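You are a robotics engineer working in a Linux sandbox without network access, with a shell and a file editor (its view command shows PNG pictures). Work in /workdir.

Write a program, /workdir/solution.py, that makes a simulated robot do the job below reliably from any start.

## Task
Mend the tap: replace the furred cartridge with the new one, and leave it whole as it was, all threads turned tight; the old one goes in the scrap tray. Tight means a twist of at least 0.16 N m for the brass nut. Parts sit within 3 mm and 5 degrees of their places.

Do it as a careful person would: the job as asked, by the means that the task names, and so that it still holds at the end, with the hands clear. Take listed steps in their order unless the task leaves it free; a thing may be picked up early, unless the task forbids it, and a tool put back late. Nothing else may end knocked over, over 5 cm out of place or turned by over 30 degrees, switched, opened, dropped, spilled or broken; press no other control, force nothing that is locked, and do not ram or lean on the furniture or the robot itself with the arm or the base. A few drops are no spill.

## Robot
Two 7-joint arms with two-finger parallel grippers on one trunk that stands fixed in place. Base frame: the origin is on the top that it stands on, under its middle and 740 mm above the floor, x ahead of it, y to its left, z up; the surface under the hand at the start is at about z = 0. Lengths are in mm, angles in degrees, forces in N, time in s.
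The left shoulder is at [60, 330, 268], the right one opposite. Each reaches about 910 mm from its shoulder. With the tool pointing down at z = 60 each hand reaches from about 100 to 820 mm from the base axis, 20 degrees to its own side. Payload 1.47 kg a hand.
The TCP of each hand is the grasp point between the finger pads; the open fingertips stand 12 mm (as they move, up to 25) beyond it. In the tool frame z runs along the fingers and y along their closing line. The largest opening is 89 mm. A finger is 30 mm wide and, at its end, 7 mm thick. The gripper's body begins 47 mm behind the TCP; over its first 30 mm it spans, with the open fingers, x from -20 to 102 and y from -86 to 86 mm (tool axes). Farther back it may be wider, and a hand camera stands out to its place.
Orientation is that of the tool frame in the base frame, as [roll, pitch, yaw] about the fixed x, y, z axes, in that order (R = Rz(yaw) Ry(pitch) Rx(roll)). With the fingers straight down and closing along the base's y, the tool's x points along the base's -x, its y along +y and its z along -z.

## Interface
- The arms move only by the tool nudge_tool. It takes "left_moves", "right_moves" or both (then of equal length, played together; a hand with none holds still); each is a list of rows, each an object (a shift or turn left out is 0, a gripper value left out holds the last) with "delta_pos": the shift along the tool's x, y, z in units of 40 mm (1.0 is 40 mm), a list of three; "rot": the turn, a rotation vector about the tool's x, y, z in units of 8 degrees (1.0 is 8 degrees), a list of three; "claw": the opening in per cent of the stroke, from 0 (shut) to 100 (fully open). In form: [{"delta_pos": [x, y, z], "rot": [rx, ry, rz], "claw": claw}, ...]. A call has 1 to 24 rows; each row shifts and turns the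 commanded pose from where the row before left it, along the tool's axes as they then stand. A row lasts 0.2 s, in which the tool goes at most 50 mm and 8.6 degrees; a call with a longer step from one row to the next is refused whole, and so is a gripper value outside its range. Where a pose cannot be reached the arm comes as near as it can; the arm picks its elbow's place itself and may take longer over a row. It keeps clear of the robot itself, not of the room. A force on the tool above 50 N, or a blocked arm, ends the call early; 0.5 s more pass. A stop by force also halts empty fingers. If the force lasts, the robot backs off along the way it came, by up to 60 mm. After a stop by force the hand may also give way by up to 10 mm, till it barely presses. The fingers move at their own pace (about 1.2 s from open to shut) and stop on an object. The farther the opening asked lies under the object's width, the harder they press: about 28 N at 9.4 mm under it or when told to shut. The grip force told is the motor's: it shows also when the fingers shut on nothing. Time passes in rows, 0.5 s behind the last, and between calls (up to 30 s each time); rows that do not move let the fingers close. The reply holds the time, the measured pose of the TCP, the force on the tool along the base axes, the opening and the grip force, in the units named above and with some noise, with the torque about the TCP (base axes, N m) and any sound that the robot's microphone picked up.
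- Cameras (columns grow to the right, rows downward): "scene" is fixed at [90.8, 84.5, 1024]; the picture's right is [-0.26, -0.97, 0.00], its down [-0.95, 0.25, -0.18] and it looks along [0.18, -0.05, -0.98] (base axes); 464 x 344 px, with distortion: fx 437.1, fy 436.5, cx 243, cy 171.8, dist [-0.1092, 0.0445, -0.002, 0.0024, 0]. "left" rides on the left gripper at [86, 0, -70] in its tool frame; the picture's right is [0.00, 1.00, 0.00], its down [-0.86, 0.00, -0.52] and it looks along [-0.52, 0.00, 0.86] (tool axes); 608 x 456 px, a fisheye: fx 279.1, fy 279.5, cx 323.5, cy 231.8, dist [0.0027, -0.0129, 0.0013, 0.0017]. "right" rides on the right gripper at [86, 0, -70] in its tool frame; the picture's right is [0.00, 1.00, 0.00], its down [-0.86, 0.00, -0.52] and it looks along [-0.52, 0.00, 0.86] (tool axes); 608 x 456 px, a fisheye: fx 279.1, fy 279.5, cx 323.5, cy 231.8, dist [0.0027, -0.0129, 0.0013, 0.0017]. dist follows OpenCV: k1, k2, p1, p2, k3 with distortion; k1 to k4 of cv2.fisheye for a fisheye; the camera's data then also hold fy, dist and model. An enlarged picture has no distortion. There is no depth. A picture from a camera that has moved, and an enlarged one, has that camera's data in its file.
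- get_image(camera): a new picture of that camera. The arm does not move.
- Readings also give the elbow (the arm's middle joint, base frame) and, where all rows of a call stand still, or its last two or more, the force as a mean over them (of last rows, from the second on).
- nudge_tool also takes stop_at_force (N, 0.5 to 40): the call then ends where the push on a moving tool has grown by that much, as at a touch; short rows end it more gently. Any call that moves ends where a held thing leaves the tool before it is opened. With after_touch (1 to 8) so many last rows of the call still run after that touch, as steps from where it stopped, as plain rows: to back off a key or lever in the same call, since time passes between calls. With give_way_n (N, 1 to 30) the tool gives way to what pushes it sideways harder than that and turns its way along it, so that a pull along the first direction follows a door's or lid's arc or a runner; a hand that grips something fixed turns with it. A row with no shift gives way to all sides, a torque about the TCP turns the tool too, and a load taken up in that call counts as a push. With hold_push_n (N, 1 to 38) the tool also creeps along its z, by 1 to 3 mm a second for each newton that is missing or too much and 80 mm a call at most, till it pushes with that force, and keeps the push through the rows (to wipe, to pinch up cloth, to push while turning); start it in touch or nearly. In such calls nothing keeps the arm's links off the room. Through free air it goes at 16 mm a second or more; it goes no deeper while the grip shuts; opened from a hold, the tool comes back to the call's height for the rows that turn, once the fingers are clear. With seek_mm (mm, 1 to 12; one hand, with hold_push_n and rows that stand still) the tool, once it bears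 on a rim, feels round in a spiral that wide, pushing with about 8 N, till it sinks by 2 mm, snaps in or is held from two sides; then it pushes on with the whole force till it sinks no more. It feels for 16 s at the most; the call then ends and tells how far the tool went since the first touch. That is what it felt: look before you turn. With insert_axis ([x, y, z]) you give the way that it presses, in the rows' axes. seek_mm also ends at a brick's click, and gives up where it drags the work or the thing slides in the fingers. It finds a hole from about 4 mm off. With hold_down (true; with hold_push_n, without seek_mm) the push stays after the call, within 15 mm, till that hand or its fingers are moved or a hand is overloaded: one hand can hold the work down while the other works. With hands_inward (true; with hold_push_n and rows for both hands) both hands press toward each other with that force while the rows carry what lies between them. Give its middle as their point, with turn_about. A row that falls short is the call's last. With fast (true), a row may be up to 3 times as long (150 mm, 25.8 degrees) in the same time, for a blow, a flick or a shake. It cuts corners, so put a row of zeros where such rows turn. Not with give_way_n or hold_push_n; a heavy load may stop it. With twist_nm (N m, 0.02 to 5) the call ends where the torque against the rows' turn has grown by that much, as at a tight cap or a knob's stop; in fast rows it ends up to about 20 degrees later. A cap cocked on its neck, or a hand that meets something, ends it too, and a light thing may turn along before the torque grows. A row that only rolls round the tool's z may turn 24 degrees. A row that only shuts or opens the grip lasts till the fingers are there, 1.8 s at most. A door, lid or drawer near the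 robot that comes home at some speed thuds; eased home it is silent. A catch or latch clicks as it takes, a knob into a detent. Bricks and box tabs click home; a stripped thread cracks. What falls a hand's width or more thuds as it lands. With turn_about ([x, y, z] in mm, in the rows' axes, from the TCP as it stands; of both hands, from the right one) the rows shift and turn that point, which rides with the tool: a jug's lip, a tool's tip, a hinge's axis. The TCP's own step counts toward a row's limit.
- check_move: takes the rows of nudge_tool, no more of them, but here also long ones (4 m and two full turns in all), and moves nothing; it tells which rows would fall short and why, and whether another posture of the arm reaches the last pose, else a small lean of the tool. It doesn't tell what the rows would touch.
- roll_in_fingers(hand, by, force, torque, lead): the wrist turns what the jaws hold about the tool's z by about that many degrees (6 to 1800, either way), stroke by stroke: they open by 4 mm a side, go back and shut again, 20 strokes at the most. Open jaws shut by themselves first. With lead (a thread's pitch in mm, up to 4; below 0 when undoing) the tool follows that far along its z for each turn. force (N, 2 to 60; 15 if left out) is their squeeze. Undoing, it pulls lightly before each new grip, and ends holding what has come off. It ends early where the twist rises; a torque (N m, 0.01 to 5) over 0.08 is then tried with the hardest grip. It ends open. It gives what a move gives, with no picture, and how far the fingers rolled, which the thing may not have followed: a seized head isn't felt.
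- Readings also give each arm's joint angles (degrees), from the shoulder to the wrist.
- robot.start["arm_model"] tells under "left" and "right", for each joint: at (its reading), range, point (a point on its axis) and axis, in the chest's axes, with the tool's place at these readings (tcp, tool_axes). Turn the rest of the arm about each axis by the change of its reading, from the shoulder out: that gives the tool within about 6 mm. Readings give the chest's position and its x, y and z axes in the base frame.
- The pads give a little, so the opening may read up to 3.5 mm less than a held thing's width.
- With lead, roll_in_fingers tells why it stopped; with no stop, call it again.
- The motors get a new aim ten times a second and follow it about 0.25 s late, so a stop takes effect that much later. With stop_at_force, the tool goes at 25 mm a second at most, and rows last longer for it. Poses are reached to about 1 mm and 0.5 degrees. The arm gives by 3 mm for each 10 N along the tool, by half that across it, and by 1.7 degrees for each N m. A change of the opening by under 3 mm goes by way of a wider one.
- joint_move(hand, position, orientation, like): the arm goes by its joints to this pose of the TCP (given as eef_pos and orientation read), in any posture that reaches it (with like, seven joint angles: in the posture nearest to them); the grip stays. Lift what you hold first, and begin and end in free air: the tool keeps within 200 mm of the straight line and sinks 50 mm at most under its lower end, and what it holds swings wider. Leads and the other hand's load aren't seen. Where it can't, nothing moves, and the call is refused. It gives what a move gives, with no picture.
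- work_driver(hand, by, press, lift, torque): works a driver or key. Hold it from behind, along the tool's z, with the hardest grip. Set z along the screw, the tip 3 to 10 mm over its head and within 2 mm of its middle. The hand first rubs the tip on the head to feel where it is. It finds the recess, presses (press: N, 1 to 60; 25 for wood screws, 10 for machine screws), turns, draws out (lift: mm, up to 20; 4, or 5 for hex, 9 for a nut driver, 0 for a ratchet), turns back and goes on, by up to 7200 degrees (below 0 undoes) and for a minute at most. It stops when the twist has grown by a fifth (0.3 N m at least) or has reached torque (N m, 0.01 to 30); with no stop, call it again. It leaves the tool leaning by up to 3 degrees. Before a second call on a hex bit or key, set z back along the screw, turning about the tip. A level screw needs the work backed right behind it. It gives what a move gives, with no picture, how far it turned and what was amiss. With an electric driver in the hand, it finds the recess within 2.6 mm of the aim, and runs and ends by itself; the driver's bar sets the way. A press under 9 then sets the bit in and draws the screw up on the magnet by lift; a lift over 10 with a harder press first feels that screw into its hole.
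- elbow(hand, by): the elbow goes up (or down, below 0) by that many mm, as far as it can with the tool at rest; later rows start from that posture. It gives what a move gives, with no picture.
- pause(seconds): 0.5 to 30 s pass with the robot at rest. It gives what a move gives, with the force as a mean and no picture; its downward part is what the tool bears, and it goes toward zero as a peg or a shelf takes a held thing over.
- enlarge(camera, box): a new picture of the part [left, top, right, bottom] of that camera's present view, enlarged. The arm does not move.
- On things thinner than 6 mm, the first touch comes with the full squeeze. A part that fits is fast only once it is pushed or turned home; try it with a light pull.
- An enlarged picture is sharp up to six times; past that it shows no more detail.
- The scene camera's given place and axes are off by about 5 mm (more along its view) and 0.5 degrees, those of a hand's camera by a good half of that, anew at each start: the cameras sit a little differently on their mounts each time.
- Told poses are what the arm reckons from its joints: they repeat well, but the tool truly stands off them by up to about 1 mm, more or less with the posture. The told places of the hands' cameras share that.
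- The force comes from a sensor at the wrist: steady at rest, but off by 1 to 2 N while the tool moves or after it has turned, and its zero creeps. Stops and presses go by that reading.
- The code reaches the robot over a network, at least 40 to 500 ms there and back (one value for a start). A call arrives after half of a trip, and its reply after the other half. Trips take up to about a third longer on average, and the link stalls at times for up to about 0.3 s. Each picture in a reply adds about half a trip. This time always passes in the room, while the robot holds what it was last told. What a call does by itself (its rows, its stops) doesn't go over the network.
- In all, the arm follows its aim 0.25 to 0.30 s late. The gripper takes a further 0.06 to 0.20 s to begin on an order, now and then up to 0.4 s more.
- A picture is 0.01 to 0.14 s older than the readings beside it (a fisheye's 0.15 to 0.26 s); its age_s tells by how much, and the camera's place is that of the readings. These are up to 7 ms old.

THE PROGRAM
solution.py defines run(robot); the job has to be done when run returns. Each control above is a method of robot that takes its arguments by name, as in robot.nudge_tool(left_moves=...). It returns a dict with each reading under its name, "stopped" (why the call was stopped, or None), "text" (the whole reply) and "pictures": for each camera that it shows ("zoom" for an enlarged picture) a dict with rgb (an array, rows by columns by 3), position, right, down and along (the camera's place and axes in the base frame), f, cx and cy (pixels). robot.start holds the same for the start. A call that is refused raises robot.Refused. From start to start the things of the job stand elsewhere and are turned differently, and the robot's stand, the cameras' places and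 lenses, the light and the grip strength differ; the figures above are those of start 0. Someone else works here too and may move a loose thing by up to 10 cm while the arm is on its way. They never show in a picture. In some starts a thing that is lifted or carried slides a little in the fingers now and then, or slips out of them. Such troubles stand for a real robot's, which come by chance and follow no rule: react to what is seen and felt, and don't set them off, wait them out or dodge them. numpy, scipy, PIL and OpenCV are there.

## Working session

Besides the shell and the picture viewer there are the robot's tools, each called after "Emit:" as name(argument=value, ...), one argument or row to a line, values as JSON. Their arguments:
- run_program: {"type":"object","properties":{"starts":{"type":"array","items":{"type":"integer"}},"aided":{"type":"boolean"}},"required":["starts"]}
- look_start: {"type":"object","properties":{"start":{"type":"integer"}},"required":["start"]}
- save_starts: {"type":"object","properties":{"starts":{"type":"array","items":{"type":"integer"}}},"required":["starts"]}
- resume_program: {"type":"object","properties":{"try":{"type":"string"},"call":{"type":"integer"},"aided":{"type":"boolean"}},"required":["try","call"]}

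Start 0 reads:
clock: 0.0
left_eef_pos: [338.2, 315.8, 389.0]
left_orientation: [180.0, 0.0, -179.9]
left_contact_force: [0.0, 0.0, 0.0]
left_moment: [0.0, 0.0, 0.0]
left_width: 88.8
left_grip_force: 0.0
left_joint angles: [58.1, -47.4, -30.4, 121.2, -22.3, 101.1, -148.1]
left_elbow: [-15.1, 500.9, 499.8]
right_eef_pos: [390.9, -10.9, 398.2]
right_orientation: [-180.0, 0.0, -179.9]
right_contact_force: [0.0, 0.0, 0.0]
right_moment: [0.0, 0.0, 0.0]
right_width: 88.8
right_grip_force: 0.0
right_joint angles: [38.5, -2.0, 5.3, 91.2, 0.2, 90.8, -136.3]
right_elbow: [89.9, -299.9, 563.1]
chest position: [0.1, -0.1, 268.1]
chest axes: [[1.0, 0.0004, 0.0], [-0.0004, 1.0, 0.0], [0.0, 0.0, 1.0]]
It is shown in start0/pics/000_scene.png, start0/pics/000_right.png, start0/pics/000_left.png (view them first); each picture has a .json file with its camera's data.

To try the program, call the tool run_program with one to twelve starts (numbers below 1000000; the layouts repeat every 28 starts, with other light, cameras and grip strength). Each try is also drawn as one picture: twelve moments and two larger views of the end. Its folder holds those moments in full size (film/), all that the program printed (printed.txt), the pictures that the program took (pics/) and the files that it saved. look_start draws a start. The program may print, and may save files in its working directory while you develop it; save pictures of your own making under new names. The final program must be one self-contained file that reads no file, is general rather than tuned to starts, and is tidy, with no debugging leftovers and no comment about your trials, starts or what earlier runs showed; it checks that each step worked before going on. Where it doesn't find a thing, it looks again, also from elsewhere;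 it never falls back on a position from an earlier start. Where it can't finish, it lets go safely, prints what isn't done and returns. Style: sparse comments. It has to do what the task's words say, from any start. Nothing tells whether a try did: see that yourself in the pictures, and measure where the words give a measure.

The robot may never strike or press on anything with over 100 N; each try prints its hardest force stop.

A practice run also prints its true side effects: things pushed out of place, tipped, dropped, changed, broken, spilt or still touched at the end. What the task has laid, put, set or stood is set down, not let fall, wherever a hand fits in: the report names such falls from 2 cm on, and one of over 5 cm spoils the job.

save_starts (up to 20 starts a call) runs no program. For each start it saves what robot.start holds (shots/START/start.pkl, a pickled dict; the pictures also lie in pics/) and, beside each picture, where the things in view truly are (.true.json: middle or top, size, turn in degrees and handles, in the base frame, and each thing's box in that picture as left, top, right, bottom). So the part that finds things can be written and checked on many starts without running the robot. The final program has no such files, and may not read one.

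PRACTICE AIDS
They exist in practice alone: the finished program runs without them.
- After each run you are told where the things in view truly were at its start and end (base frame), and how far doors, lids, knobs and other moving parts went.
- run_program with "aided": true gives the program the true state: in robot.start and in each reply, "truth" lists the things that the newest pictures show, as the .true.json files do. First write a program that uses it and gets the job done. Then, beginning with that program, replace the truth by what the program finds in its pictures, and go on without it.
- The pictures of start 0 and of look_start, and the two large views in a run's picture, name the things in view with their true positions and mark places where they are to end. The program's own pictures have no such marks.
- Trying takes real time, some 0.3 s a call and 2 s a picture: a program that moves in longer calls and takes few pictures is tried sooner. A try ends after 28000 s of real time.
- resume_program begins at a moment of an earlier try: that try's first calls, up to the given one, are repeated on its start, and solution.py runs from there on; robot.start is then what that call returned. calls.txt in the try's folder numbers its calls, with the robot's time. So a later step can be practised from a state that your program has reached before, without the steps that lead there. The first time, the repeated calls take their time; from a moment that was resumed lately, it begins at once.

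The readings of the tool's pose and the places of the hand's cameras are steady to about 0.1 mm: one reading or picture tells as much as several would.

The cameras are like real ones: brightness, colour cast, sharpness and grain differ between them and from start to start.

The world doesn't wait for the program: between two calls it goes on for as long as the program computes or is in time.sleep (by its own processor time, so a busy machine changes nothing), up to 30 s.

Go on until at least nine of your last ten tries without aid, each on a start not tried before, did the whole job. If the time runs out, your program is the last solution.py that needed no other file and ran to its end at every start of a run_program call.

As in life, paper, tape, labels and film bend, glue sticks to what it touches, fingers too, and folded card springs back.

```bash
cd /workdir; ls -laR . | head -50; cat start0/pics/*.json; nproc; python3 -c "import cv2, numpy, scipy; print(cv2.__version__, numpy.__version__, scipy.__version__)"
```

```text
.:
total 16
drwxr-xr-x  4 agent agent 4096 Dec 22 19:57 .
drwxr-xr-x 22 root  root  4096 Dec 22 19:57 ..
drwxr-xr-x  2 agent agent 4096 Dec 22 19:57 pics
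drwxr-xr-x  3 agent agent 4096 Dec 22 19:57 start0

./pics:
total 8
drwxr-xr-x 2 agent agent 4096 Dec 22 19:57 .
drwxr-xr-x 4 agent agent 4096 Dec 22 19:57 ..

./start0:
total 12
drwxr-xr-x 3 agent agent 4096 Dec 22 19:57 .
drwxr-xr-x 4 agent agent 4096 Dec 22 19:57 ..
drwxr-xr-x 2 agent agent 4096 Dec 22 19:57 pics

./start0/pics:
total 976
drwxr-xr-x 2 agent agent   4096 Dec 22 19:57 .
drwxr-xr-x 3 agent agent   4096 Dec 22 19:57 ..
-rw-r--r-- 1 agent agent    267 Jan  1  1970 000_left.json
-rw-r--r-- 1 agent agent 409878 Jan  1  1970 000_left.png
-rw-r--r-- 1 agent agent    268 Jan  1  1970 000_right.json
-rw-r--r-- 1 agent agent 321032 Jan  1  1970 000_right.png
-rw-r--r-- 1 agent agent    271 Jan  1  1970 000_scene.json
-rw-r--r-- 1 agent agent 240682 Jan  1  1970 000_scene.png
{"position": [252.5, 316.2, 459.6], "right": [-0.001, 1.0, 0.0005], "down": [0.8556, 0.0005, 0.5176], "along": [0.5176, 0.0009, -0.8556], "f": 279.1, "cx": 323.5, "cy": 231.8, "fy": 279.5, "dist": [0.0027, -0.0129, 0.0013, 0.0017], "model": "fisheye", "age_s": 0.216}{"position": [304.2, -11.0, 468.8], "right": [-0.0022, 1.0, 0.0008], "down": [0.8558, 0.0015, 0.5173], "along": [0.5173, 0.0018, -0.8558], "f": 279.1, "cx": 323.5, "cy": 231.8, "fy": 279.5, "dist": [0.0027, -0.0129, 0.0013, 0.0017], "model": "fisheye", "age_s": 0.241}{"position": [90.8, 84.5, 1024.0], "right": [-0.2584, -0.9661, 0.0], "down": [-0.9497, 0.254, -0.1833], "along": [0.177, -0.0473, -0.9831], "f": 437.1, "cx": 243.0, "cy": 171.8, "fy": 436.5, "dist": [-0.1092, 0.0445, -0.002, 0.0024, 0], "model": "radial", "age_s": 0.083}2
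4.12.0 2.3.5 1.16.1
```

View /workdir/start0/pics/000_scene.png

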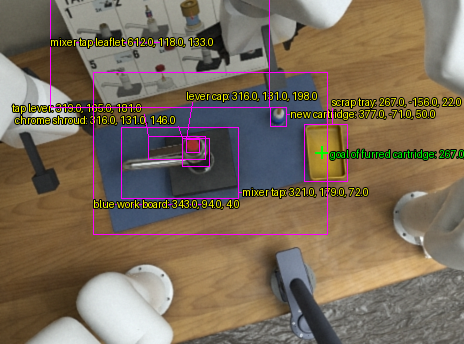

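View /workdir/start0/pics/000_right.png

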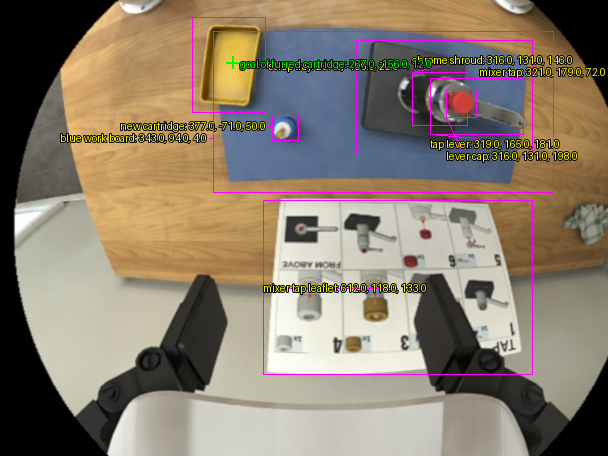

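View /workdir/start0/pics/000_left.png

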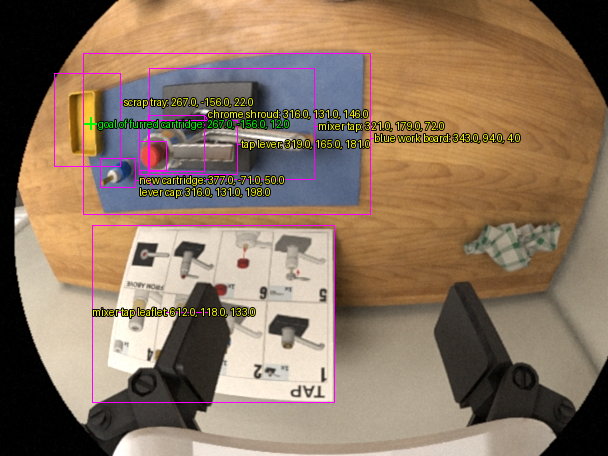

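Emit:
save_starts(
  starts=[0,1,2,3,4,5,6,7,8,9,10,11,12,13],
)

```text
shots/0: start.pkl, pics/000_scene.true.json, pics/000_right.true.json, pics/000_left.true.json
shots/1: start.pkl, pics/000_scene.true.json, pics/000_right.true.json, pics/000_left.true.json
shots/2: start.pkl, pics/000_scene.true.json, pics/000_right.true.json, pics/000_left.true.json
shots/3: start.pkl, pics/000_scene.true.json, pics/000_right.true.json, pics/000_left.true.json
shots/4: start.pkl, pics/000_scene.true.json, pics/000_right.true.json, pics/000_left.true.json
shots/5: start.pkl, pics/000_scene.true.json, pics/000_right.true.json, pics/000_left.true.json
shots/6: start.pkl, pics/000_scene.true.json, pics/000_right.true.json, pics/000_left.true.json
shots/7: start.pkl, pics/000_scene.true.json, pics/000_right.true.json, pics/000_left.true.json
shots/8: start.pkl, pics/000_scene.true.json, pics/000_right.true.json, pics/000_left.true.json
shots/9: start.pkl, pics/000_scene.true.json, pics/000_right.true.json, pics/000_left.true.json
shots/10: start.pkl, pics/000_scene.true.json, pics/000_right.true.json, pics/000_left.true.json
shots/11: start.pkl, pics/000_scene.true.json, pics/000_right.true.json, pics/000_left.true.json
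shots/12: start.pkl, pics/000_scene.true.json, pics/000_right.true.json, pics/000_left.true.json
shots/13: start.pkl, pics/000_scene.true.json, pics/000_right.true.json, pics/000_left.true.json
```

```bash
cd /workdir; cat > solution.py <<'E'
import numpy as np
def run(robot):
    print({k:v for k,v in robot.start.items() if k not in('pictures',)})
    r=robot.enlarge(camera='right',box=[260,190,530,380])
    print(r['text'])
    print({k:v for k,v in r['pictures']['zoom'].items() if k!='rgb'}, r['pictures']['zoom']['rgb'].shape)
    r=robot.enlarge(camera='right',box=[350,30,540,160])
    r=robot.enlarge(camera='right',box=[255,105,315,150])
    r=robot.enlarge(camera='left',box=[120,70,320,200])
    r=robot.enlarge(camera='scene',box=[50,0,280,110])
E
```

```text
(no output)
```

Emit:
run_program(
  starts=[0],
  aided=true,
)

```text
start 0: the program ran to its end; ended at 2 s after 5 calls; force stops 0; side effects: none; picture: runs/002_start0/film.png
truly, at the start (base frame, mm): mixer tap middle [321.0, 179.0, 72.0], turned -96.0 degrees; new cartridge middle [377.0, -71.0, 50.0], turned 25.0 degrees; chrome shroud middle [316.0, 131.0, 146.0], turned -96.0 degrees; tap lever middle [319.0, 165.0, 181.0], turned -96.0 degrees; lever cap middle [316.0, 131.0, 198.0], turned -96.0 degrees; scrap tray top [267.0, -156.0, 12.0], turned 79.0 degrees; mixer tap leaflet middle [612.0, 118.0, 133.0], turned -91.0 degrees; blue work board middle [343.0, 94.0, 4.0], turned -89.0 degrees; scrap tray middle [267.0, -156.0, 22.0], turned 79.0 degrees
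truly, at the end (base frame, mm): mixer tap middle [321.0, 179.0, 72.0], turned -96.0 degrees; new cartridge middle [377.0, -71.0, 50.0], turned 25.0 degrees; chrome shroud middle [316.0, 131.0, 146.0], turned -96.0 degrees; tap lever middle [319.0, 165.0, 181.0], turned -96.0 degrees; lever cap middle [316.0, 131.0, 198.0], turned -96.0 degrees; scrap tray top [267.0, -156.0, 12.0], turned 79.0 degrees; mixer tap leaflet middle [612.0, 118.0, 133.0], turned -91.0 degrees; blue work board middle [343.0, 94.0, 4.0], turned -89.0 degrees; scrap tray middle [267.0, -156.0, 22.0], turned 79.0 degrees
181.0], 'size': [112.0, 44.0, 20.0], 'yaw': -96.0, 'tilt': 1, 'foot_top_z': [170.0, 191.0]}, {'name': 'lever cap', 'centre': [316.0, 131.0, 198.0], 'size': [24.0, 24.0, 14.0], 'yaw': -96.0, 'tilt': 0, 'foot_top_z': [191.0, 205.0]}, {'name': 'scrap tray', 'top': [267.0, -156.0, 12.0], 'size': [79.0, 124.0], 'yaw': 79.0}, {'name': 'mixer tap leaflet', 'centre': [612.0, 118.0, 133.0], 'size': [420.0, 193.0, 265.0], 'yaw': -91.0, 'tilt': 0, 'foot_top_z': [0.0, 265.0]}, {'name': 'blue work board', 'centre': [343.0, 94.0, 4.0], 'size': [560.0, 260.0, 8.0], 'yaw': -89.0, 'tilt': 0, 'foot_top_z': [0.0, 8.0]}, {'name': 'scrap tray', 'centre': [267.0, -156.0, 22.0], 'size': [85.0, 130.0, 28.0], 'yaw': 79.0, 'tilt': 0, 'foot_top_z': [8.0, 36.0]}], 'arm_model': {'left': {'at': [58.07, -47.4, -30.44, 121.22, -22.32, 101.06, -148.08], 'range': [[-175.0, 175.0], [-116.0, 118.0], [-175.0, 175.0], [-3.0, 181.0], [-175.0, 175.0], [-95.0, 178.0], [-175.0, 175.0]], 'point': [[60.0, 330.0, 0.0], [60.0, 330.0, 0.0], [-54.1, 513.0, 198.4], [-15.3, 501.1, 231.7], [274.0, 355.9, 367.8], [274.0, 355.9, 367.8], [338.6, 315.7, 270.8]], 'axis': [[0.0, 0.0, -1.0], [0.8487, 0.5289, 0.0], [0.3893, -0.6247, -0.6769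], [0.5504, 0.747, -0.3729], [-0.8334, 0.5182, -0.1919], [0.5281, 0.8492, -0.0001], [0.0, 0.0001, 1.0]], 'slides': [False, False, False, False, False, False, False], 'tcp': [338.6, 315.7, 121.0], 'tool_axes': [[-1.0, -0.0008, 0.0001], [-0.0008, 1.0, -0.0001], [0.0, -0.0001, -1.0]]}, 'right': {'at': [38.5, -2.02, 5.3, 91.22, 0.22, 90.79, -136.33], 'range': [[-175.0, 175.0], [-116.0, 118.0], [-175.0, 175.0], [-3.0, 181.0], [-175.0, 175.0], [-95.0, 178.0], [-175.0, 175.0]], 'point': [[60.0, -330.0, 0.0], [60.0, -330.0, 0.0], [51.9, -336.4, 292.9], [89.8, -300.1, 294.7], [336.0, -63.7, 376.9], [336.0, -63.7, 376.9], [390.9, -11.0, 279.9]], 'axis': [[0.0, 0.0, 1.0], [-0.6225, 0.7826, 0.0], [-0.0276, -0.022, 0.9994], [-0.692, 0.7219, -0.0033], [0.7218, 0.692, 0.0138], [-0.6921, 0.7218, 0.0006], [-0.0004, 0.0005, -1.0]], 'slides': [False, False, False, False, False, False, False], 'tcp': [390.8, -11.0, 130.1], 'tool_axes': [[-1.0, -0.0021, 0.0004], [-0.0021, 1.0, 0.0005], [-0.0004, 0.0005, -1.0]]}}}
1.66 times; it has an f, cx and cy of its own
{'position': array([304.1, -11.1, 468.6]), 'right': array([-1.7e-03,  1.0e+00,  2.0e-04]), 'down': array([0.8559, 0.0014, 0.5171]), 'along': array([ 0.5171,  0.001 , -0.8559]), 'f': 463.1, 'cx': 118.7, 'cy': 171.9, 'age_s': 0.244} (608, 608, 3)
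```

```bash
cd /workdir; ls -R runs; cat runs/002_start0/calls.txt; head -c 3000 runs/002_start0/printed.txt; echo; cat shots/0/pics/000_right.true.json
```

```text
runs:
002_start0

runs/002_start0:
calls.txt
film
film.png
pics
printed.txt
solution.py

runs/002_start0/film:
00_0s.png
01_0s.png
02_0s.png
03_0s.png
04_0s.png
05_0s.png
06_2s.png
07_2s.png
08_2s.png
09_2s.png
10_2s.png
11_2s.png

runs/002_start0/pics:
000_left.json
000_left.png
000_right.json
000_right.png
000_scene.json
000_scene.png
001_zoom.json
001_zoom.png
002_zoom.json
002_zoom.png
003_zoom.json
003_zoom.png
004_zoom.json
004_zoom.png
005_zoom.json
005_zoom.png
1 0.2 s enlarge
2 0.5 s enlarge
3 0.9 s enlarge
4 1.3 s enlarge
5 1.6 s enlarge
{'stopped': None, 'text': 'clock: 0.0\nleft_eef_pos: [338.2, 315.8, 389.0]\nleft_orientation: [180.0, 0.0, -179.9]\nleft_contact_force: [0.0, 0.0, 0.0]\nleft_moment: [0.0, 0.0, 0.0]\nleft_width: 88.8\nleft_grip_force: 0.0\nleft_joint angles: [58.1, -47.4, -30.4, 121.2, -22.3, 101.1, -148.1]\nleft_elbow: [-15.1, 500.9, 499.8]\nright_eef_pos: [390.9, -10.9, 398.2]\nright_orientation: [-180.0, 0.0, -179.9]\nright_contact_force: [0.0, 0.0, 0.0]\nright_moment: [0.0, 0.0, 0.0]\nright_width: 88.8\nright_grip_force: 0.0\nright_joint angles: [38.5, -2.0, 5.3, 91.2, 0.2, 90.8, -136.3]\nright_elbow: [89.9, -299.9, 563.1]\nchest position: [0.1, -0.1, 268.1]\nchest axes: [[1.0, 0.0004, 0.0], [-0.0004, 1.0, 0.0], [0.0, 0.0, 1.0]]', 'clock': 0.0, 'left_eef_pos': [338.2, 315.8, 389.0], 'left_orientation': [180.0, 0.0, -179.9], 'left_contact_force': [0.0, 0.0, 0.0], 'left_moment': [0.0, 0.0, 0.0], 'left_width': 88.8, 'left_grip_force': 0.0, 'left_joint angles': [58.1, -47.4, -30.4, 121.2, -22.3, 101.1, -148.1], 'left_elbow': [-15.1, 500.9, 499.8], 'right_eef_pos': [390.9, -10.9, 398.2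], 'right_orientation': [-180.0, 0.0, -179.9], 'right_contact_force': [0.0, 0.0, 0.0], 'right_moment': [0.0, 0.0, 0.0], 'right_width': 88.8, 'right_grip_force': 0.0, 'right_joint angles': [38.5, -2.0, 5.3, 91.2, 0.2, 90.8, -136.3], 'right_elbow': [89.9, -299.9, 563.1], 'chest position': [0.1, -0.1, 268.1], 'chest axes': [[1.0, 0.0004, 0.0], [-0.0004, 1.0, 0.0], [0.0, 0.0, 1.0]], 'truth': [{'name': 'mixer tap', 'centre': [321.0, 179.0, 72.0], 'size': [245.0, 140.0, 127.0], 'yaw': -96.0, 'tilt': 0, 'foot_top_z': [8.0, 135.0]}, {'name': 'new cartridge', 'centre': [377.0, -71.0, 50.0], 'size': [35.0, 35.0, 84.0], 'yaw': 25.0, 'tilt': 0, 'foot_top_z': [8.0, 92.0]}, {'name': 'chrome shroud', 'centre': [316.0, 131.0, 146.0], 'size': [54.0, 54.0, 46.0], 'yaw': -96.0, 'tilt': 0, 'foot_top_z': [123.0, 169.0]}, {'name': 'tap lever', 'centre': [319.0, 165.0, 181.0], 'size': [112.0, 44.0, 20.0], 'yaw': -96.0, 'tilt': 1, 'foot_top_z': [170.0, 191.0]}, {'name': 'lever cap', 'centre': [316.0, 131.0, 198.0], 'size': [24.0, 24.0, 14.0], 'yaw': -96.0, 'tilt': 0, 'foot_top_z': [191.0, 205.0]}, {'name': 'scrap tray', 'top': [267.0, -156.0, 12.0], 'size': [79.0, 124.0], 'yaw': 79.0}, {'name': 'mixer tap leaflet', 'centre': [612.0, 118.0, 133.0], 'size': [420.0, 193.0, 265.0], 'yaw': -91.0, 'tilt': 0, 'foot_top_z': [0.0, 265.0]}, {'name': 'blue work board', 'centre': [343.0, 94.0, 4.0], 'size': [560.0, 260.0, 8.0], 'yaw': -89.0, 'tilt': 0, 'foot_top_z': [0.0, 8.0]}, {'name': 'scrap tray', 'centre': [267.0, -156.0, 22.0], 'size': [85.0, 130.0, 28.0], 'yaw': 79.0, 'tilt': 0, 'foot_top_z': [8.0, 36.0]}], 'arm_model': {'left': {'at': [58.07, -47.4, -30.44, 121.22, -22.32, 101.06, -148.08], 'range': [[-175.0, 175.0], [-116.0, 118.0], [-175.0, 175.0], [-3.0, 181.0], [-175.0, 175.0], [-95.0, 178.0],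 [-175.0, 175.0]], 'point': [[60.0, 330.0, 0.0], [60.0, 330.0, 0.0], [-54.1, 513.0, 198.4], [-15.3, 501.1, 231.7], [
{"time_s": 0.0, "things": [{"name": "mixer tap", "centre": [321.0, 179.0, 72.0], "size": [245.0, 140.0, 127.0], "yaw": -96.0, "tilt": 0, "foot_top_z": [8.0, 135.0], "box": [356, 40, 532, 155]}, {"name": "new cartridge", "centre": [377.0, -71.0, 50.0], "size": [35.0, 35.0, 84.0], "yaw": 25.0, "tilt": 0, "foot_top_z": [8.0, 92.0], "box": [272, 115, 298, 140]}, {"name": "chrome shroud", "centre": [316.0, 131.0, 146.0], "size": [54.0, 54.0, 46.0], "yaw": -96.0, "tilt": 0, "foot_top_z": [123.0, 169.0], "box": [412, 72, 467, 125]}, {"name": "tap lever", "centre": [319.0, 165.0, 181.0], "size": [112.0, 44.0, 20.0], "yaw": -96.0, "tilt": 1, "foot_top_z": [170.0, 191.0], "box": [430, 78, 523, 134]}, {"name": "lever cap", "centre": [316.0, 131.0, 198.0], "size": [24.0, 24.0, 14.0], "yaw": -96.0, "tilt": 0, "foot_top_z": [191.0, 205.0], "box": [446, 89, 476, 117]}, {"name": "scrap tray", "top": [267.0, -156.0, 12.0], "size": [79.0, 124.0], "yaw": 79.0}, {"name": "mixer tap leaflet", "centre": [612.0, 118.0, 133.0], "size": [420.0, 193.0, 265.0], "yaw": -91.0, "tilt": 0, "foot_top_z": [0.0, 265.0], "box": [263, 200, 532, 374]}, {"name": "blue work board", "centre": [343.0, 94.0, 4.0], "size": [560.0, 260.0, 8.0], "yaw": -89.0, "tilt": 0, "foot_top_z": [0.0, 8.0], "box": [213, 31, 553, 192]}, {"name": "scrap tray", "centre": [267.0, -156.0, 22.0], "size": [85.0, 130.0, 28.0], "yaw": 79.0, "tilt": 0, "foot_top_z": [8.0, 36.0], "box": [192, 17, 265, 112]}]}
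```

View /workdir/runs/002_start0/film.png

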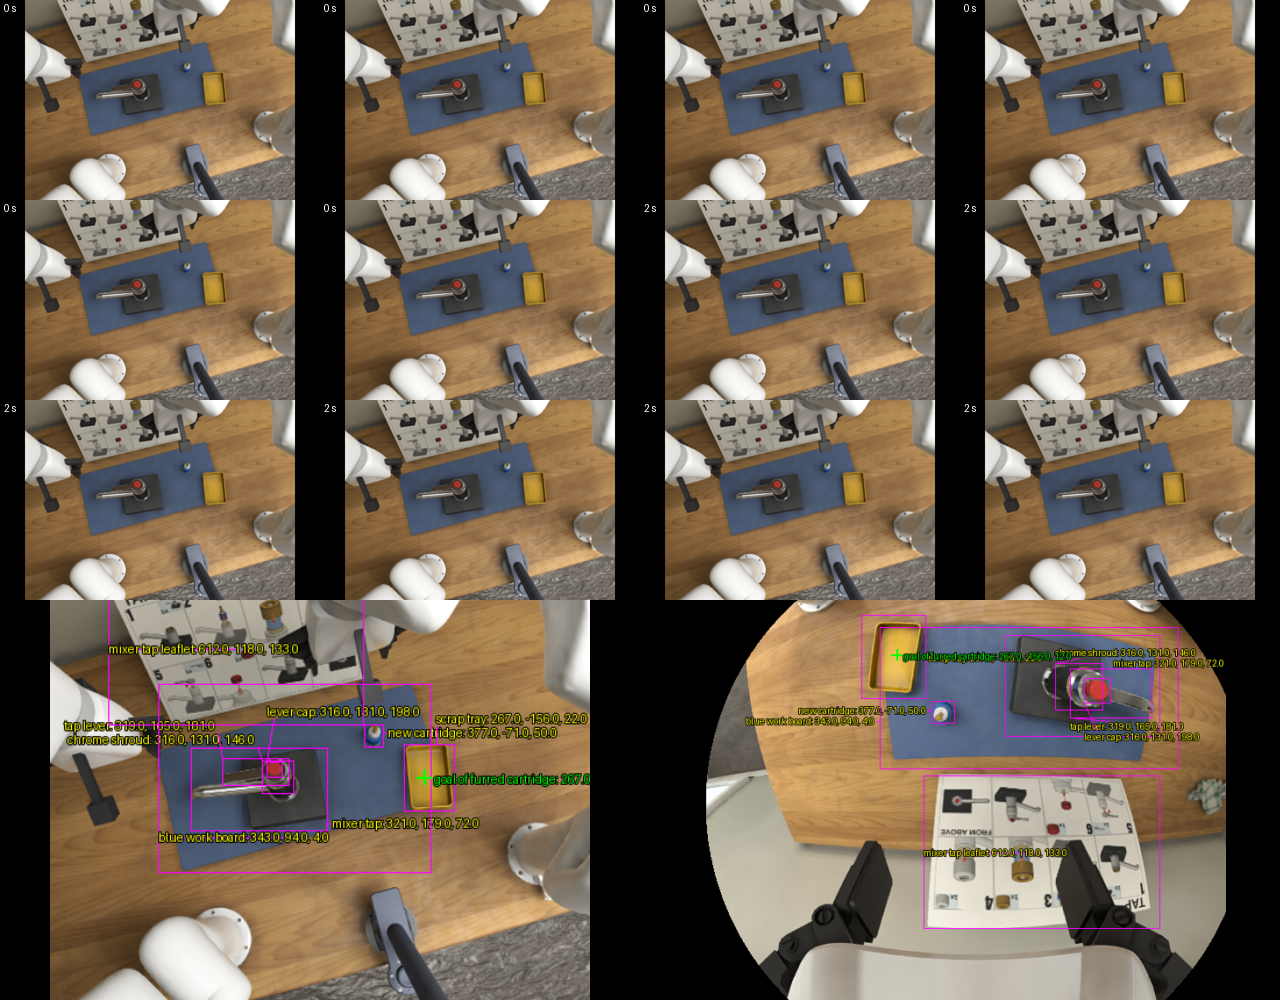

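```bash
cd /workdir; mkdir -p v; cat > mont.py <<'E'
import sys,cv2,numpy as np
def mont(files,out,cols=3,w=None,rot=False):
    ims=[cv2.imread(f) if isinstance(f,str) else f for f in files]
    if rot: ims=[cv2.rotate(i,cv2.ROTATE_180) for i in ims]
    if w: ims=[cv2.resize(i,(w,int(i.shape[0]*w/i.shape[1])),interpolation=cv2.INTER_AREA if w<i.shape[1] else cv2.INTER_CUBIC) for i in ims]
    H=max(i.shape[0] for i in ims);W=max(i.shape[1] for i in ims)
    rows=(len(ims)+cols-1)//cols
    o=np.zeros((rows*H,cols*W,3),np.uint8)
    for k,i in enumerate(ims):
        o[k//cols*H:k//cols*H+i.shape[0],k%cols*W:k%cols*W+i.shape[1]]=i
        if isinstance(files[k],str): cv2.putText(o,'/'.join(files[k].split('/')[-3:]).replace('/pics',''),(k%cols*W+3,k//cols*H+14),0,0.45,(0,255,0),1)
    cv2.imwrite(out,o)
if __name__=='__main__':
    mont(sys.argv[4:],sys.argv[1],int(sys.argv[2]),int(sys.argv[3]) or None)
E
python3 -c "
from mont import *
mont(['runs/002_start0/pics/00%d_zoom.png'%i for i in (1,2,3,4)],'v/a.png',2,None,True)"
python3 mont.py v/b.png 4 400 $(for i in 0 1 2 3 4 5 6 7 8 9 10 11 12 13; do echo shots/$i/pics/000_scene.png; done)
python3 - <<'E'
import json
for i in range(14):
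    th={}
    for c in ('scene','left','right'):
        for t in json.load(open(f'shots/{i}/pics/000_{c}.true.json'))['things']:
            if 'centre' in t: th[t['name']]=t
    print(i)
    for k,t in th.items(): print('   ',k,t['centre'],t['size'],t['yaw'],t['foot_top_z'])
E
```

```text
0
    mixer tap [321.0, 179.0, 72.0] [245.0, 140.0, 127.0] -96.0 [8.0, 135.0]
    new cartridge [377.0, -71.0, 50.0] [35.0, 35.0, 84.0] 25.0 [8.0, 92.0]
    chrome shroud [316.0, 131.0, 146.0] [54.0, 54.0, 46.0] -96.0 [123.0, 169.0]
    tap lever [319.0, 165.0, 181.0] [112.0, 44.0, 20.0] -96.0 [170.0, 191.0]
    lever cap [316.0, 131.0, 198.0] [24.0, 24.0, 14.0] -96.0 [191.0, 205.0]
    mixer tap leaflet [612.0, 118.0, 133.0] [420.0, 193.0, 265.0] -91.0 [0.0, 265.0]
    blue work board [343.0, 94.0, 4.0] [560.0, 260.0, 8.0] -89.0 [0.0, 8.0]
    scrap tray [267.0, -156.0, 22.0] [85.0, 130.0, 28.0] 79.0 [8.0, 36.0]
1
    mixer tap [276.0, 178.0, 72.0] [245.0, 140.0, 127.0] -104.0 [8.0, 135.0]
    new cartridge [95.0, -58.0, 17.0] [35.0, 35.0, 84.0] -88.0 [-7.0, 41.0]
    chrome shroud [264.0, 132.0, 146.0] [54.0, 54.0, 46.0] -104.0 [123.0, 169.0]
    tap lever [273.0, 165.0, 181.0] [112.0, 44.0, 20.0] -104.0 [170.0, 191.0]
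    lever cap [264.0, 132.0, 198.0] [24.0, 24.0, 14.0] -104.0 [191.0, 205.0]
    mixer tap leaflet [564.0, 157.0, 133.0] [420.0, 193.0, 265.0] -91.0 [0.0, 265.0]
    scrap tray [331.0, -94.0, 22.0] [85.0, 130.0, 28.0] -87.0 [8.0, 36.0]
    blue work board [285.0, 125.0, 4.0] [560.0, 260.0, 8.0] -87.0 [0.0, 8.0]
2
    mixer tap [318.0, 83.0, 72.0] [245.0, 140.0, 127.0] -62.0 [8.0, 135.0]
    new cartridge [261.0, -197.0, 50.0] [35.0, 35.0, 84.0] 48.0 [8.0, 92.0]
    chrome shroud [341.0, 41.0, 146.0] [54.0, 54.0, 46.0] -62.0 [123.0, 169.0]
    tap lever [325.0, 71.0, 181.0] [112.0, 44.0, 20.0] -62.0 [170.0, 191.0]
    lever cap [341.0, 41.0, 198.0] [24.0, 24.0, 14.0] -62.0 [191.0, 205.0]
    blue work board [325.0, 30.0, 4.0] [560.0, 260.0, 8.0] -82.0 [0.0, 8.0]
    mixer tap leaflet [615.0, 30.0, 133.0] [420.0, 193.0, 265.0] -90.0 [0.0, 265.0]
    scrap tray [388.0, -137.0, 22.0] [85.0, 130.0, 28.0] 74.0 [8.0, 36.0]
3
    mixer tap [294.0, 254.0, 72.0] [245.0, 140.0, 127.0] -71.0 [8.0, 135.0]
    new cartridge [197.0, -41.0, 50.0] [35.0, 35.0, 84.0] 105.0 [8.0, 92.0]
    chrome shroud [309.0, 209.0, 146.0] [54.0, 54.0, 46.0] -71.0 [123.0, 169.0]
    tap lever [298.0, 241.0, 181.0] [112.0, 44.0, 20.0] -71.0 [170.0, 191.0]
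    lever cap [309.0, 209.0, 198.0] [24.0, 24.0, 14.0] -71.0 [191.0, 205.0]
    mixer tap leaflet [563.0, 272.0, 133.0] [420.0, 193.0, 265.0] -90.0 [0.0, 265.0]
4
    mixer tap [337.0, 124.0, 72.0] [245.0, 140.0, 127.0] -71.0 [8.0, 135.0]
    new cartridge [150.0, -64.0, 17.0] [35.0, 35.0, 84.0] 93.0 [-7.0, 41.0]
    chrome shroud [353.0, 79.0, 146.0] [54.0, 54.0, 46.0] -71.0 [123.0, 169.0]
    tap lever [342.0, 111.0, 181.0] [112.0, 44.0, 20.0] -71.0 [170.0, 191.0]
    lever cap [353.0, 79.0, 198.0] [24.0, 24.0, 14.0] -71.0 [191.0, 205.0]
    scrap tray [385.0, -133.0, 22.0] [85.0, 130.0, 28.0] -86.0 [8.0, 36.0]
    blue work board [334.0, 84.0, 4.0] [560.0, 260.0, 8.0] -86.0 [0.0, 8.0]
    mixer tap leaflet [615.0, 80.0, 133.0] [420.0, 193.0, 265.0] -90.0 [0.0, 265.0]
5
    mixer tap [379.0, 247.0, 72.0] [245.0, 140.0, 127.0] -85.0 [8.0, 135.0]
    new cartridge [230.0, 8.0, 50.0] [35.0, 35.0, 84.0] -106.0 [8.0, 92.0]
    chrome shroud [384.0, 200.0, 146.0] [54.0, 54.0, 46.0] -85.0 [123.0, 169.0]
    tap lever [381.0, 234.0, 181.0] [112.0, 44.0, 20.0] -85.0 [170.0, 191.0]
    lever cap [384.0, 200.0, 198.0] [24.0, 24.0, 14.0] -85.0 [191.0, 205.0]
    scrap tray [411.0, 30.0, 22.0] [85.0, 130.0, 28.0] -92.0 [8.0, 36.0]
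    mixer tap leaflet [609.0, 110.0, 133.0] [420.0, 193.0, 265.0] -88.0 [0.0, 265.0]
    blue work board [346.0, 151.0, 4.0] [560.0, 260.0, 8.0] -87.0 [0.0, 8.0]
6
    mixer tap [345.0, 150.0, 72.0] [245.0, 140.0, 127.0] -88.0 [8.0, 135.0]
    new cartridge [394.0, -85.0, 50.0] [35.0, 35.0, 84.0] 176.0 [8.0, 92.0]
    chrome shroud [347.0, 103.0, 146.0] [54.0, 54.0, 46.0] -88.0 [123.0, 169.0]
    tap lever [345.0, 137.0, 181.0] [112.0, 44.0, 20.0] -88.0 [170.0, 191.0]
    lever cap [347.0, 103.0, 198.0] [24.0, 24.0, 14.0] -88.0 [191.0, 205.0]
    mixer tap leaflet [613.0, 54.0, 133.0] [420.0, 193.0, 265.0] -90.0 [0.0, 265.0]
    blue work board [346.0, 50.0, 4.0] [560.0, 260.0, 8.0] -91.0 [0.0, 8.0]
    scrap tray [297.0, -164.0, 22.0] [85.0, 130.0, 28.0] 1.0 [8.0, 36.0]
7
    mixer tap [279.0, 140.0, 72.0] [245.0, 140.0, 127.0] -62.0 [8.0, 135.0]
    new cartridge [182.0, -37.0, 50.0] [35.0, 35.0, 84.0] -179.0 [8.0, 92.0]
    chrome shroud [301.0, 98.0, 146.0] [54.0, 54.0, 46.0] -62.0 [123.0, 169.0]
    tap lever [286.0, 129.0, 181.0] [112.0, 44.0, 20.0] -62.0 [170.0, 191.0]
    lever cap [301.0, 98.0, 198.0] [24.0, 24.0, 14.0] -62.0 [191.0, 205.0]
    scrap tray [337.0, -123.0, 22.0] [85.0, 130.0, 28.0] -87.0 [8.0, 36.0]
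    mixer tap leaflet [565.0, 80.0, 133.0] [420.0, 193.0, 265.0] -90.0 [0.0, 265.0]
    blue work board [292.0, 95.0, 4.0] [560.0, 260.0, 8.0] -87.0 [0.0, 8.0]
8
    mixer tap [335.0, 243.0, 72.0] [245.0, 140.0, 127.0] -88.0 [8.0, 135.0]
    new cartridge [327.0, 45.0, 50.0] [35.0, 35.0, 84.0] -17.0 [8.0, 92.0]
    chrome shroud [337.0, 196.0, 146.0] [54.0, 54.0, 46.0] -88.0 [123.0, 169.0]
    tap lever [336.0, 230.0, 181.0] [112.0, 44.0, 20.0] -88.0 [170.0, 191.0]
    lever cap [337.0, 196.0, 198.0] [24.0, 24.0, 14.0] -88.0 [191.0, 205.0]
    mixer tap leaflet [615.0, 130.0, 133.0] [420.0, 193.0, 265.0] -90.0 [0.0, 265.0]
    blue work board [336.0, 144.0, 4.0] [560.0, 260.0, 8.0] -89.0 [0.0, 8.0]
    scrap tray [215.0, -11.0, 22.0] [85.0, 130.0, 28.0] 74.0 [8.0, 36.0]
9
    mixer tap [314.0, 140.0, 72.0] [245.0, 140.0, 127.0] -94.0 [8.0, 135.0]
    new cartridge [126.0, -88.0, 42.0] [35.0, 35.0, 84.0] 49.0 [0.0, 84.0]
    chrome shroud [310.0, 93.0, 146.0] [54.0, 54.0, 46.0] -94.0 [123.0, 169.0]
    tap lever [313.0, 127.0, 181.0] [112.0, 44.0, 20.0] -94.0 [170.0, 191.0]
    lever cap [310.0, 93.0, 198.0] [24.0, 24.0, 14.0] -94.0 [191.0, 205.0]
    scrap tray [348.0, -113.0, 22.0] [85.0, 130.0, 28.0] -88.0 [8.0, 36.0]
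    mixer tap leaflet [565.0, 80.0, 133.0] [420.0, 193.0, 265.0] -90.0 [0.0, 265.0]
    blue work board [304.0, 105.0, 4.0] [560.0, 260.0, 8.0] -88.0 [0.0, 8.0]
10
    mixer tap [383.0, 189.0, 72.0] [245.0, 140.0, 127.0] -94.0 [8.0, 135.0]
    new cartridge [276.0, -41.0, 50.0] [35.0, 35.0, 84.0] 30.0 [8.0, 92.0]
    chrome shroud [380.0, 142.0, 146.0] [54.0, 54.0, 46.0] -94.0 [123.0, 169.0]
    tap lever [382.0, 176.0, 181.0] [112.0, 44.0, 20.0] -94.0 [170.0, 191.0]
    lever cap [380.0, 142.0, 198.0] [24.0, 24.0, 14.0] -94.0 [191.0, 205.0]
    scrap tray [380.0, -40.0, 22.0] [85.0, 130.0, 28.0] -90.0 [8.0, 36.0]
    mixer tap leaflet [615.0, 180.0, 133.0] [420.0, 193.0, 265.0] -90.0 [0.0, 265.0]
    blue work board [345.0, 180.0, 4.0] [560.0, 260.0, 8.0] -90.0 [0.0, 8.0]
11
    mixer tap [258.0, 91.0, 72.0] [245.0, 140.0, 127.0] -76.0 [8.0, 135.0]
    new cartridge [205.0, -220.0, 50.0] [35.0, 35.0, 84.0] -48.0 [8.0, 92.0]
    chrome shroud [269.0, 45.0, 146.0] [54.0, 54.0, 46.0] -76.0 [123.0, 169.0]
    tap lever [261.0, 78.0, 181.0] [112.0, 44.0, 20.0] -76.0 [170.0, 191.0]
    lever cap [269.0, 45.0, 198.0] [24.0, 24.0, 14.0] -76.0 [191.0, 205.0]
    scrap tray [351.0, -188.0, 22.0] [85.0, 130.0, 28.0] -84.0 [8.0, 36.0]
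    mixer tap leaflet [565.0, 30.0, 133.0] [420.0, 193.0, 265.0] -90.0 [0.0, 265.0]
    blue work board [295.0, 28.0, 4.0] [560.0, 260.0, 8.0] -84.0 [0.0, 8.0]
12
    mixer tap [369.0, 139.0, 72.0] [245.0, 140.0, 127.0] -93.0 [8.0, 135.0]
    new cartridge [212.0, -55.0, 50.0] [35.0, 35.0, 84.0] -37.0 [8.0, 92.0]
    chrome shroud [367.0, 92.0, 146.0] [54.0, 54.0, 46.0] -93.0 [123.0, 169.0]
    tap lever [369.0, 126.0, 181.0] [112.0, 44.0, 20.0] -93.0 [170.0, 191.0]
    lever cap [367.0, 92.0, 198.0] [24.0, 24.0, 14.0] -93.0 [191.0, 205.0]
    scrap tray [405.0, -78.0, 22.0] [85.0, 130.0, 28.0] 43.0 [8.0, 36.0]
    mixer tap leaflet [615.0, 30.0, 133.0] [420.0, 193.0, 265.0] -90.0 [0.0, 265.0]
    blue work board [338.0, 35.0, 4.0] [560.0, 260.0, 8.0] -93.0 [0.0, 8.0]
13
    mixer tap [298.0, 117.0, 72.0] [245.0, 140.0, 127.0] -87.0 [8.0, 135.0]
    new cartridge [354.0, -79.0, 50.0] [35.0, 35.0, 84.0] 59.0 [8.0, 92.0]
    chrome shroud [301.0, 69.0, 146.0] [54.0, 54.0, 46.0] -87.0 [123.0, 169.0]
    tap lever [299.0, 104.0, 181.0] [112.0, 44.0, 20.0] -87.0 [170.0, 191.0]
    lever cap [301.0, 69.0, 198.0] [24.0, 24.0, 14.0] -87.0 [191.0, 205.0]
    mixer tap leaflet [562.0, 67.0, 133.0] [420.0, 193.0, 265.0] -91.0 [0.0, 265.0]
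    scrap tray [237.0, -117.0, 22.0] [85.0, 130.0, 28.0] 100.0 [8.0, 36.0]
    blue work board [286.0, 35.0, 4.0] [560.0, 260.0, 8.0] -84.0 [0.0, 8.0]
```

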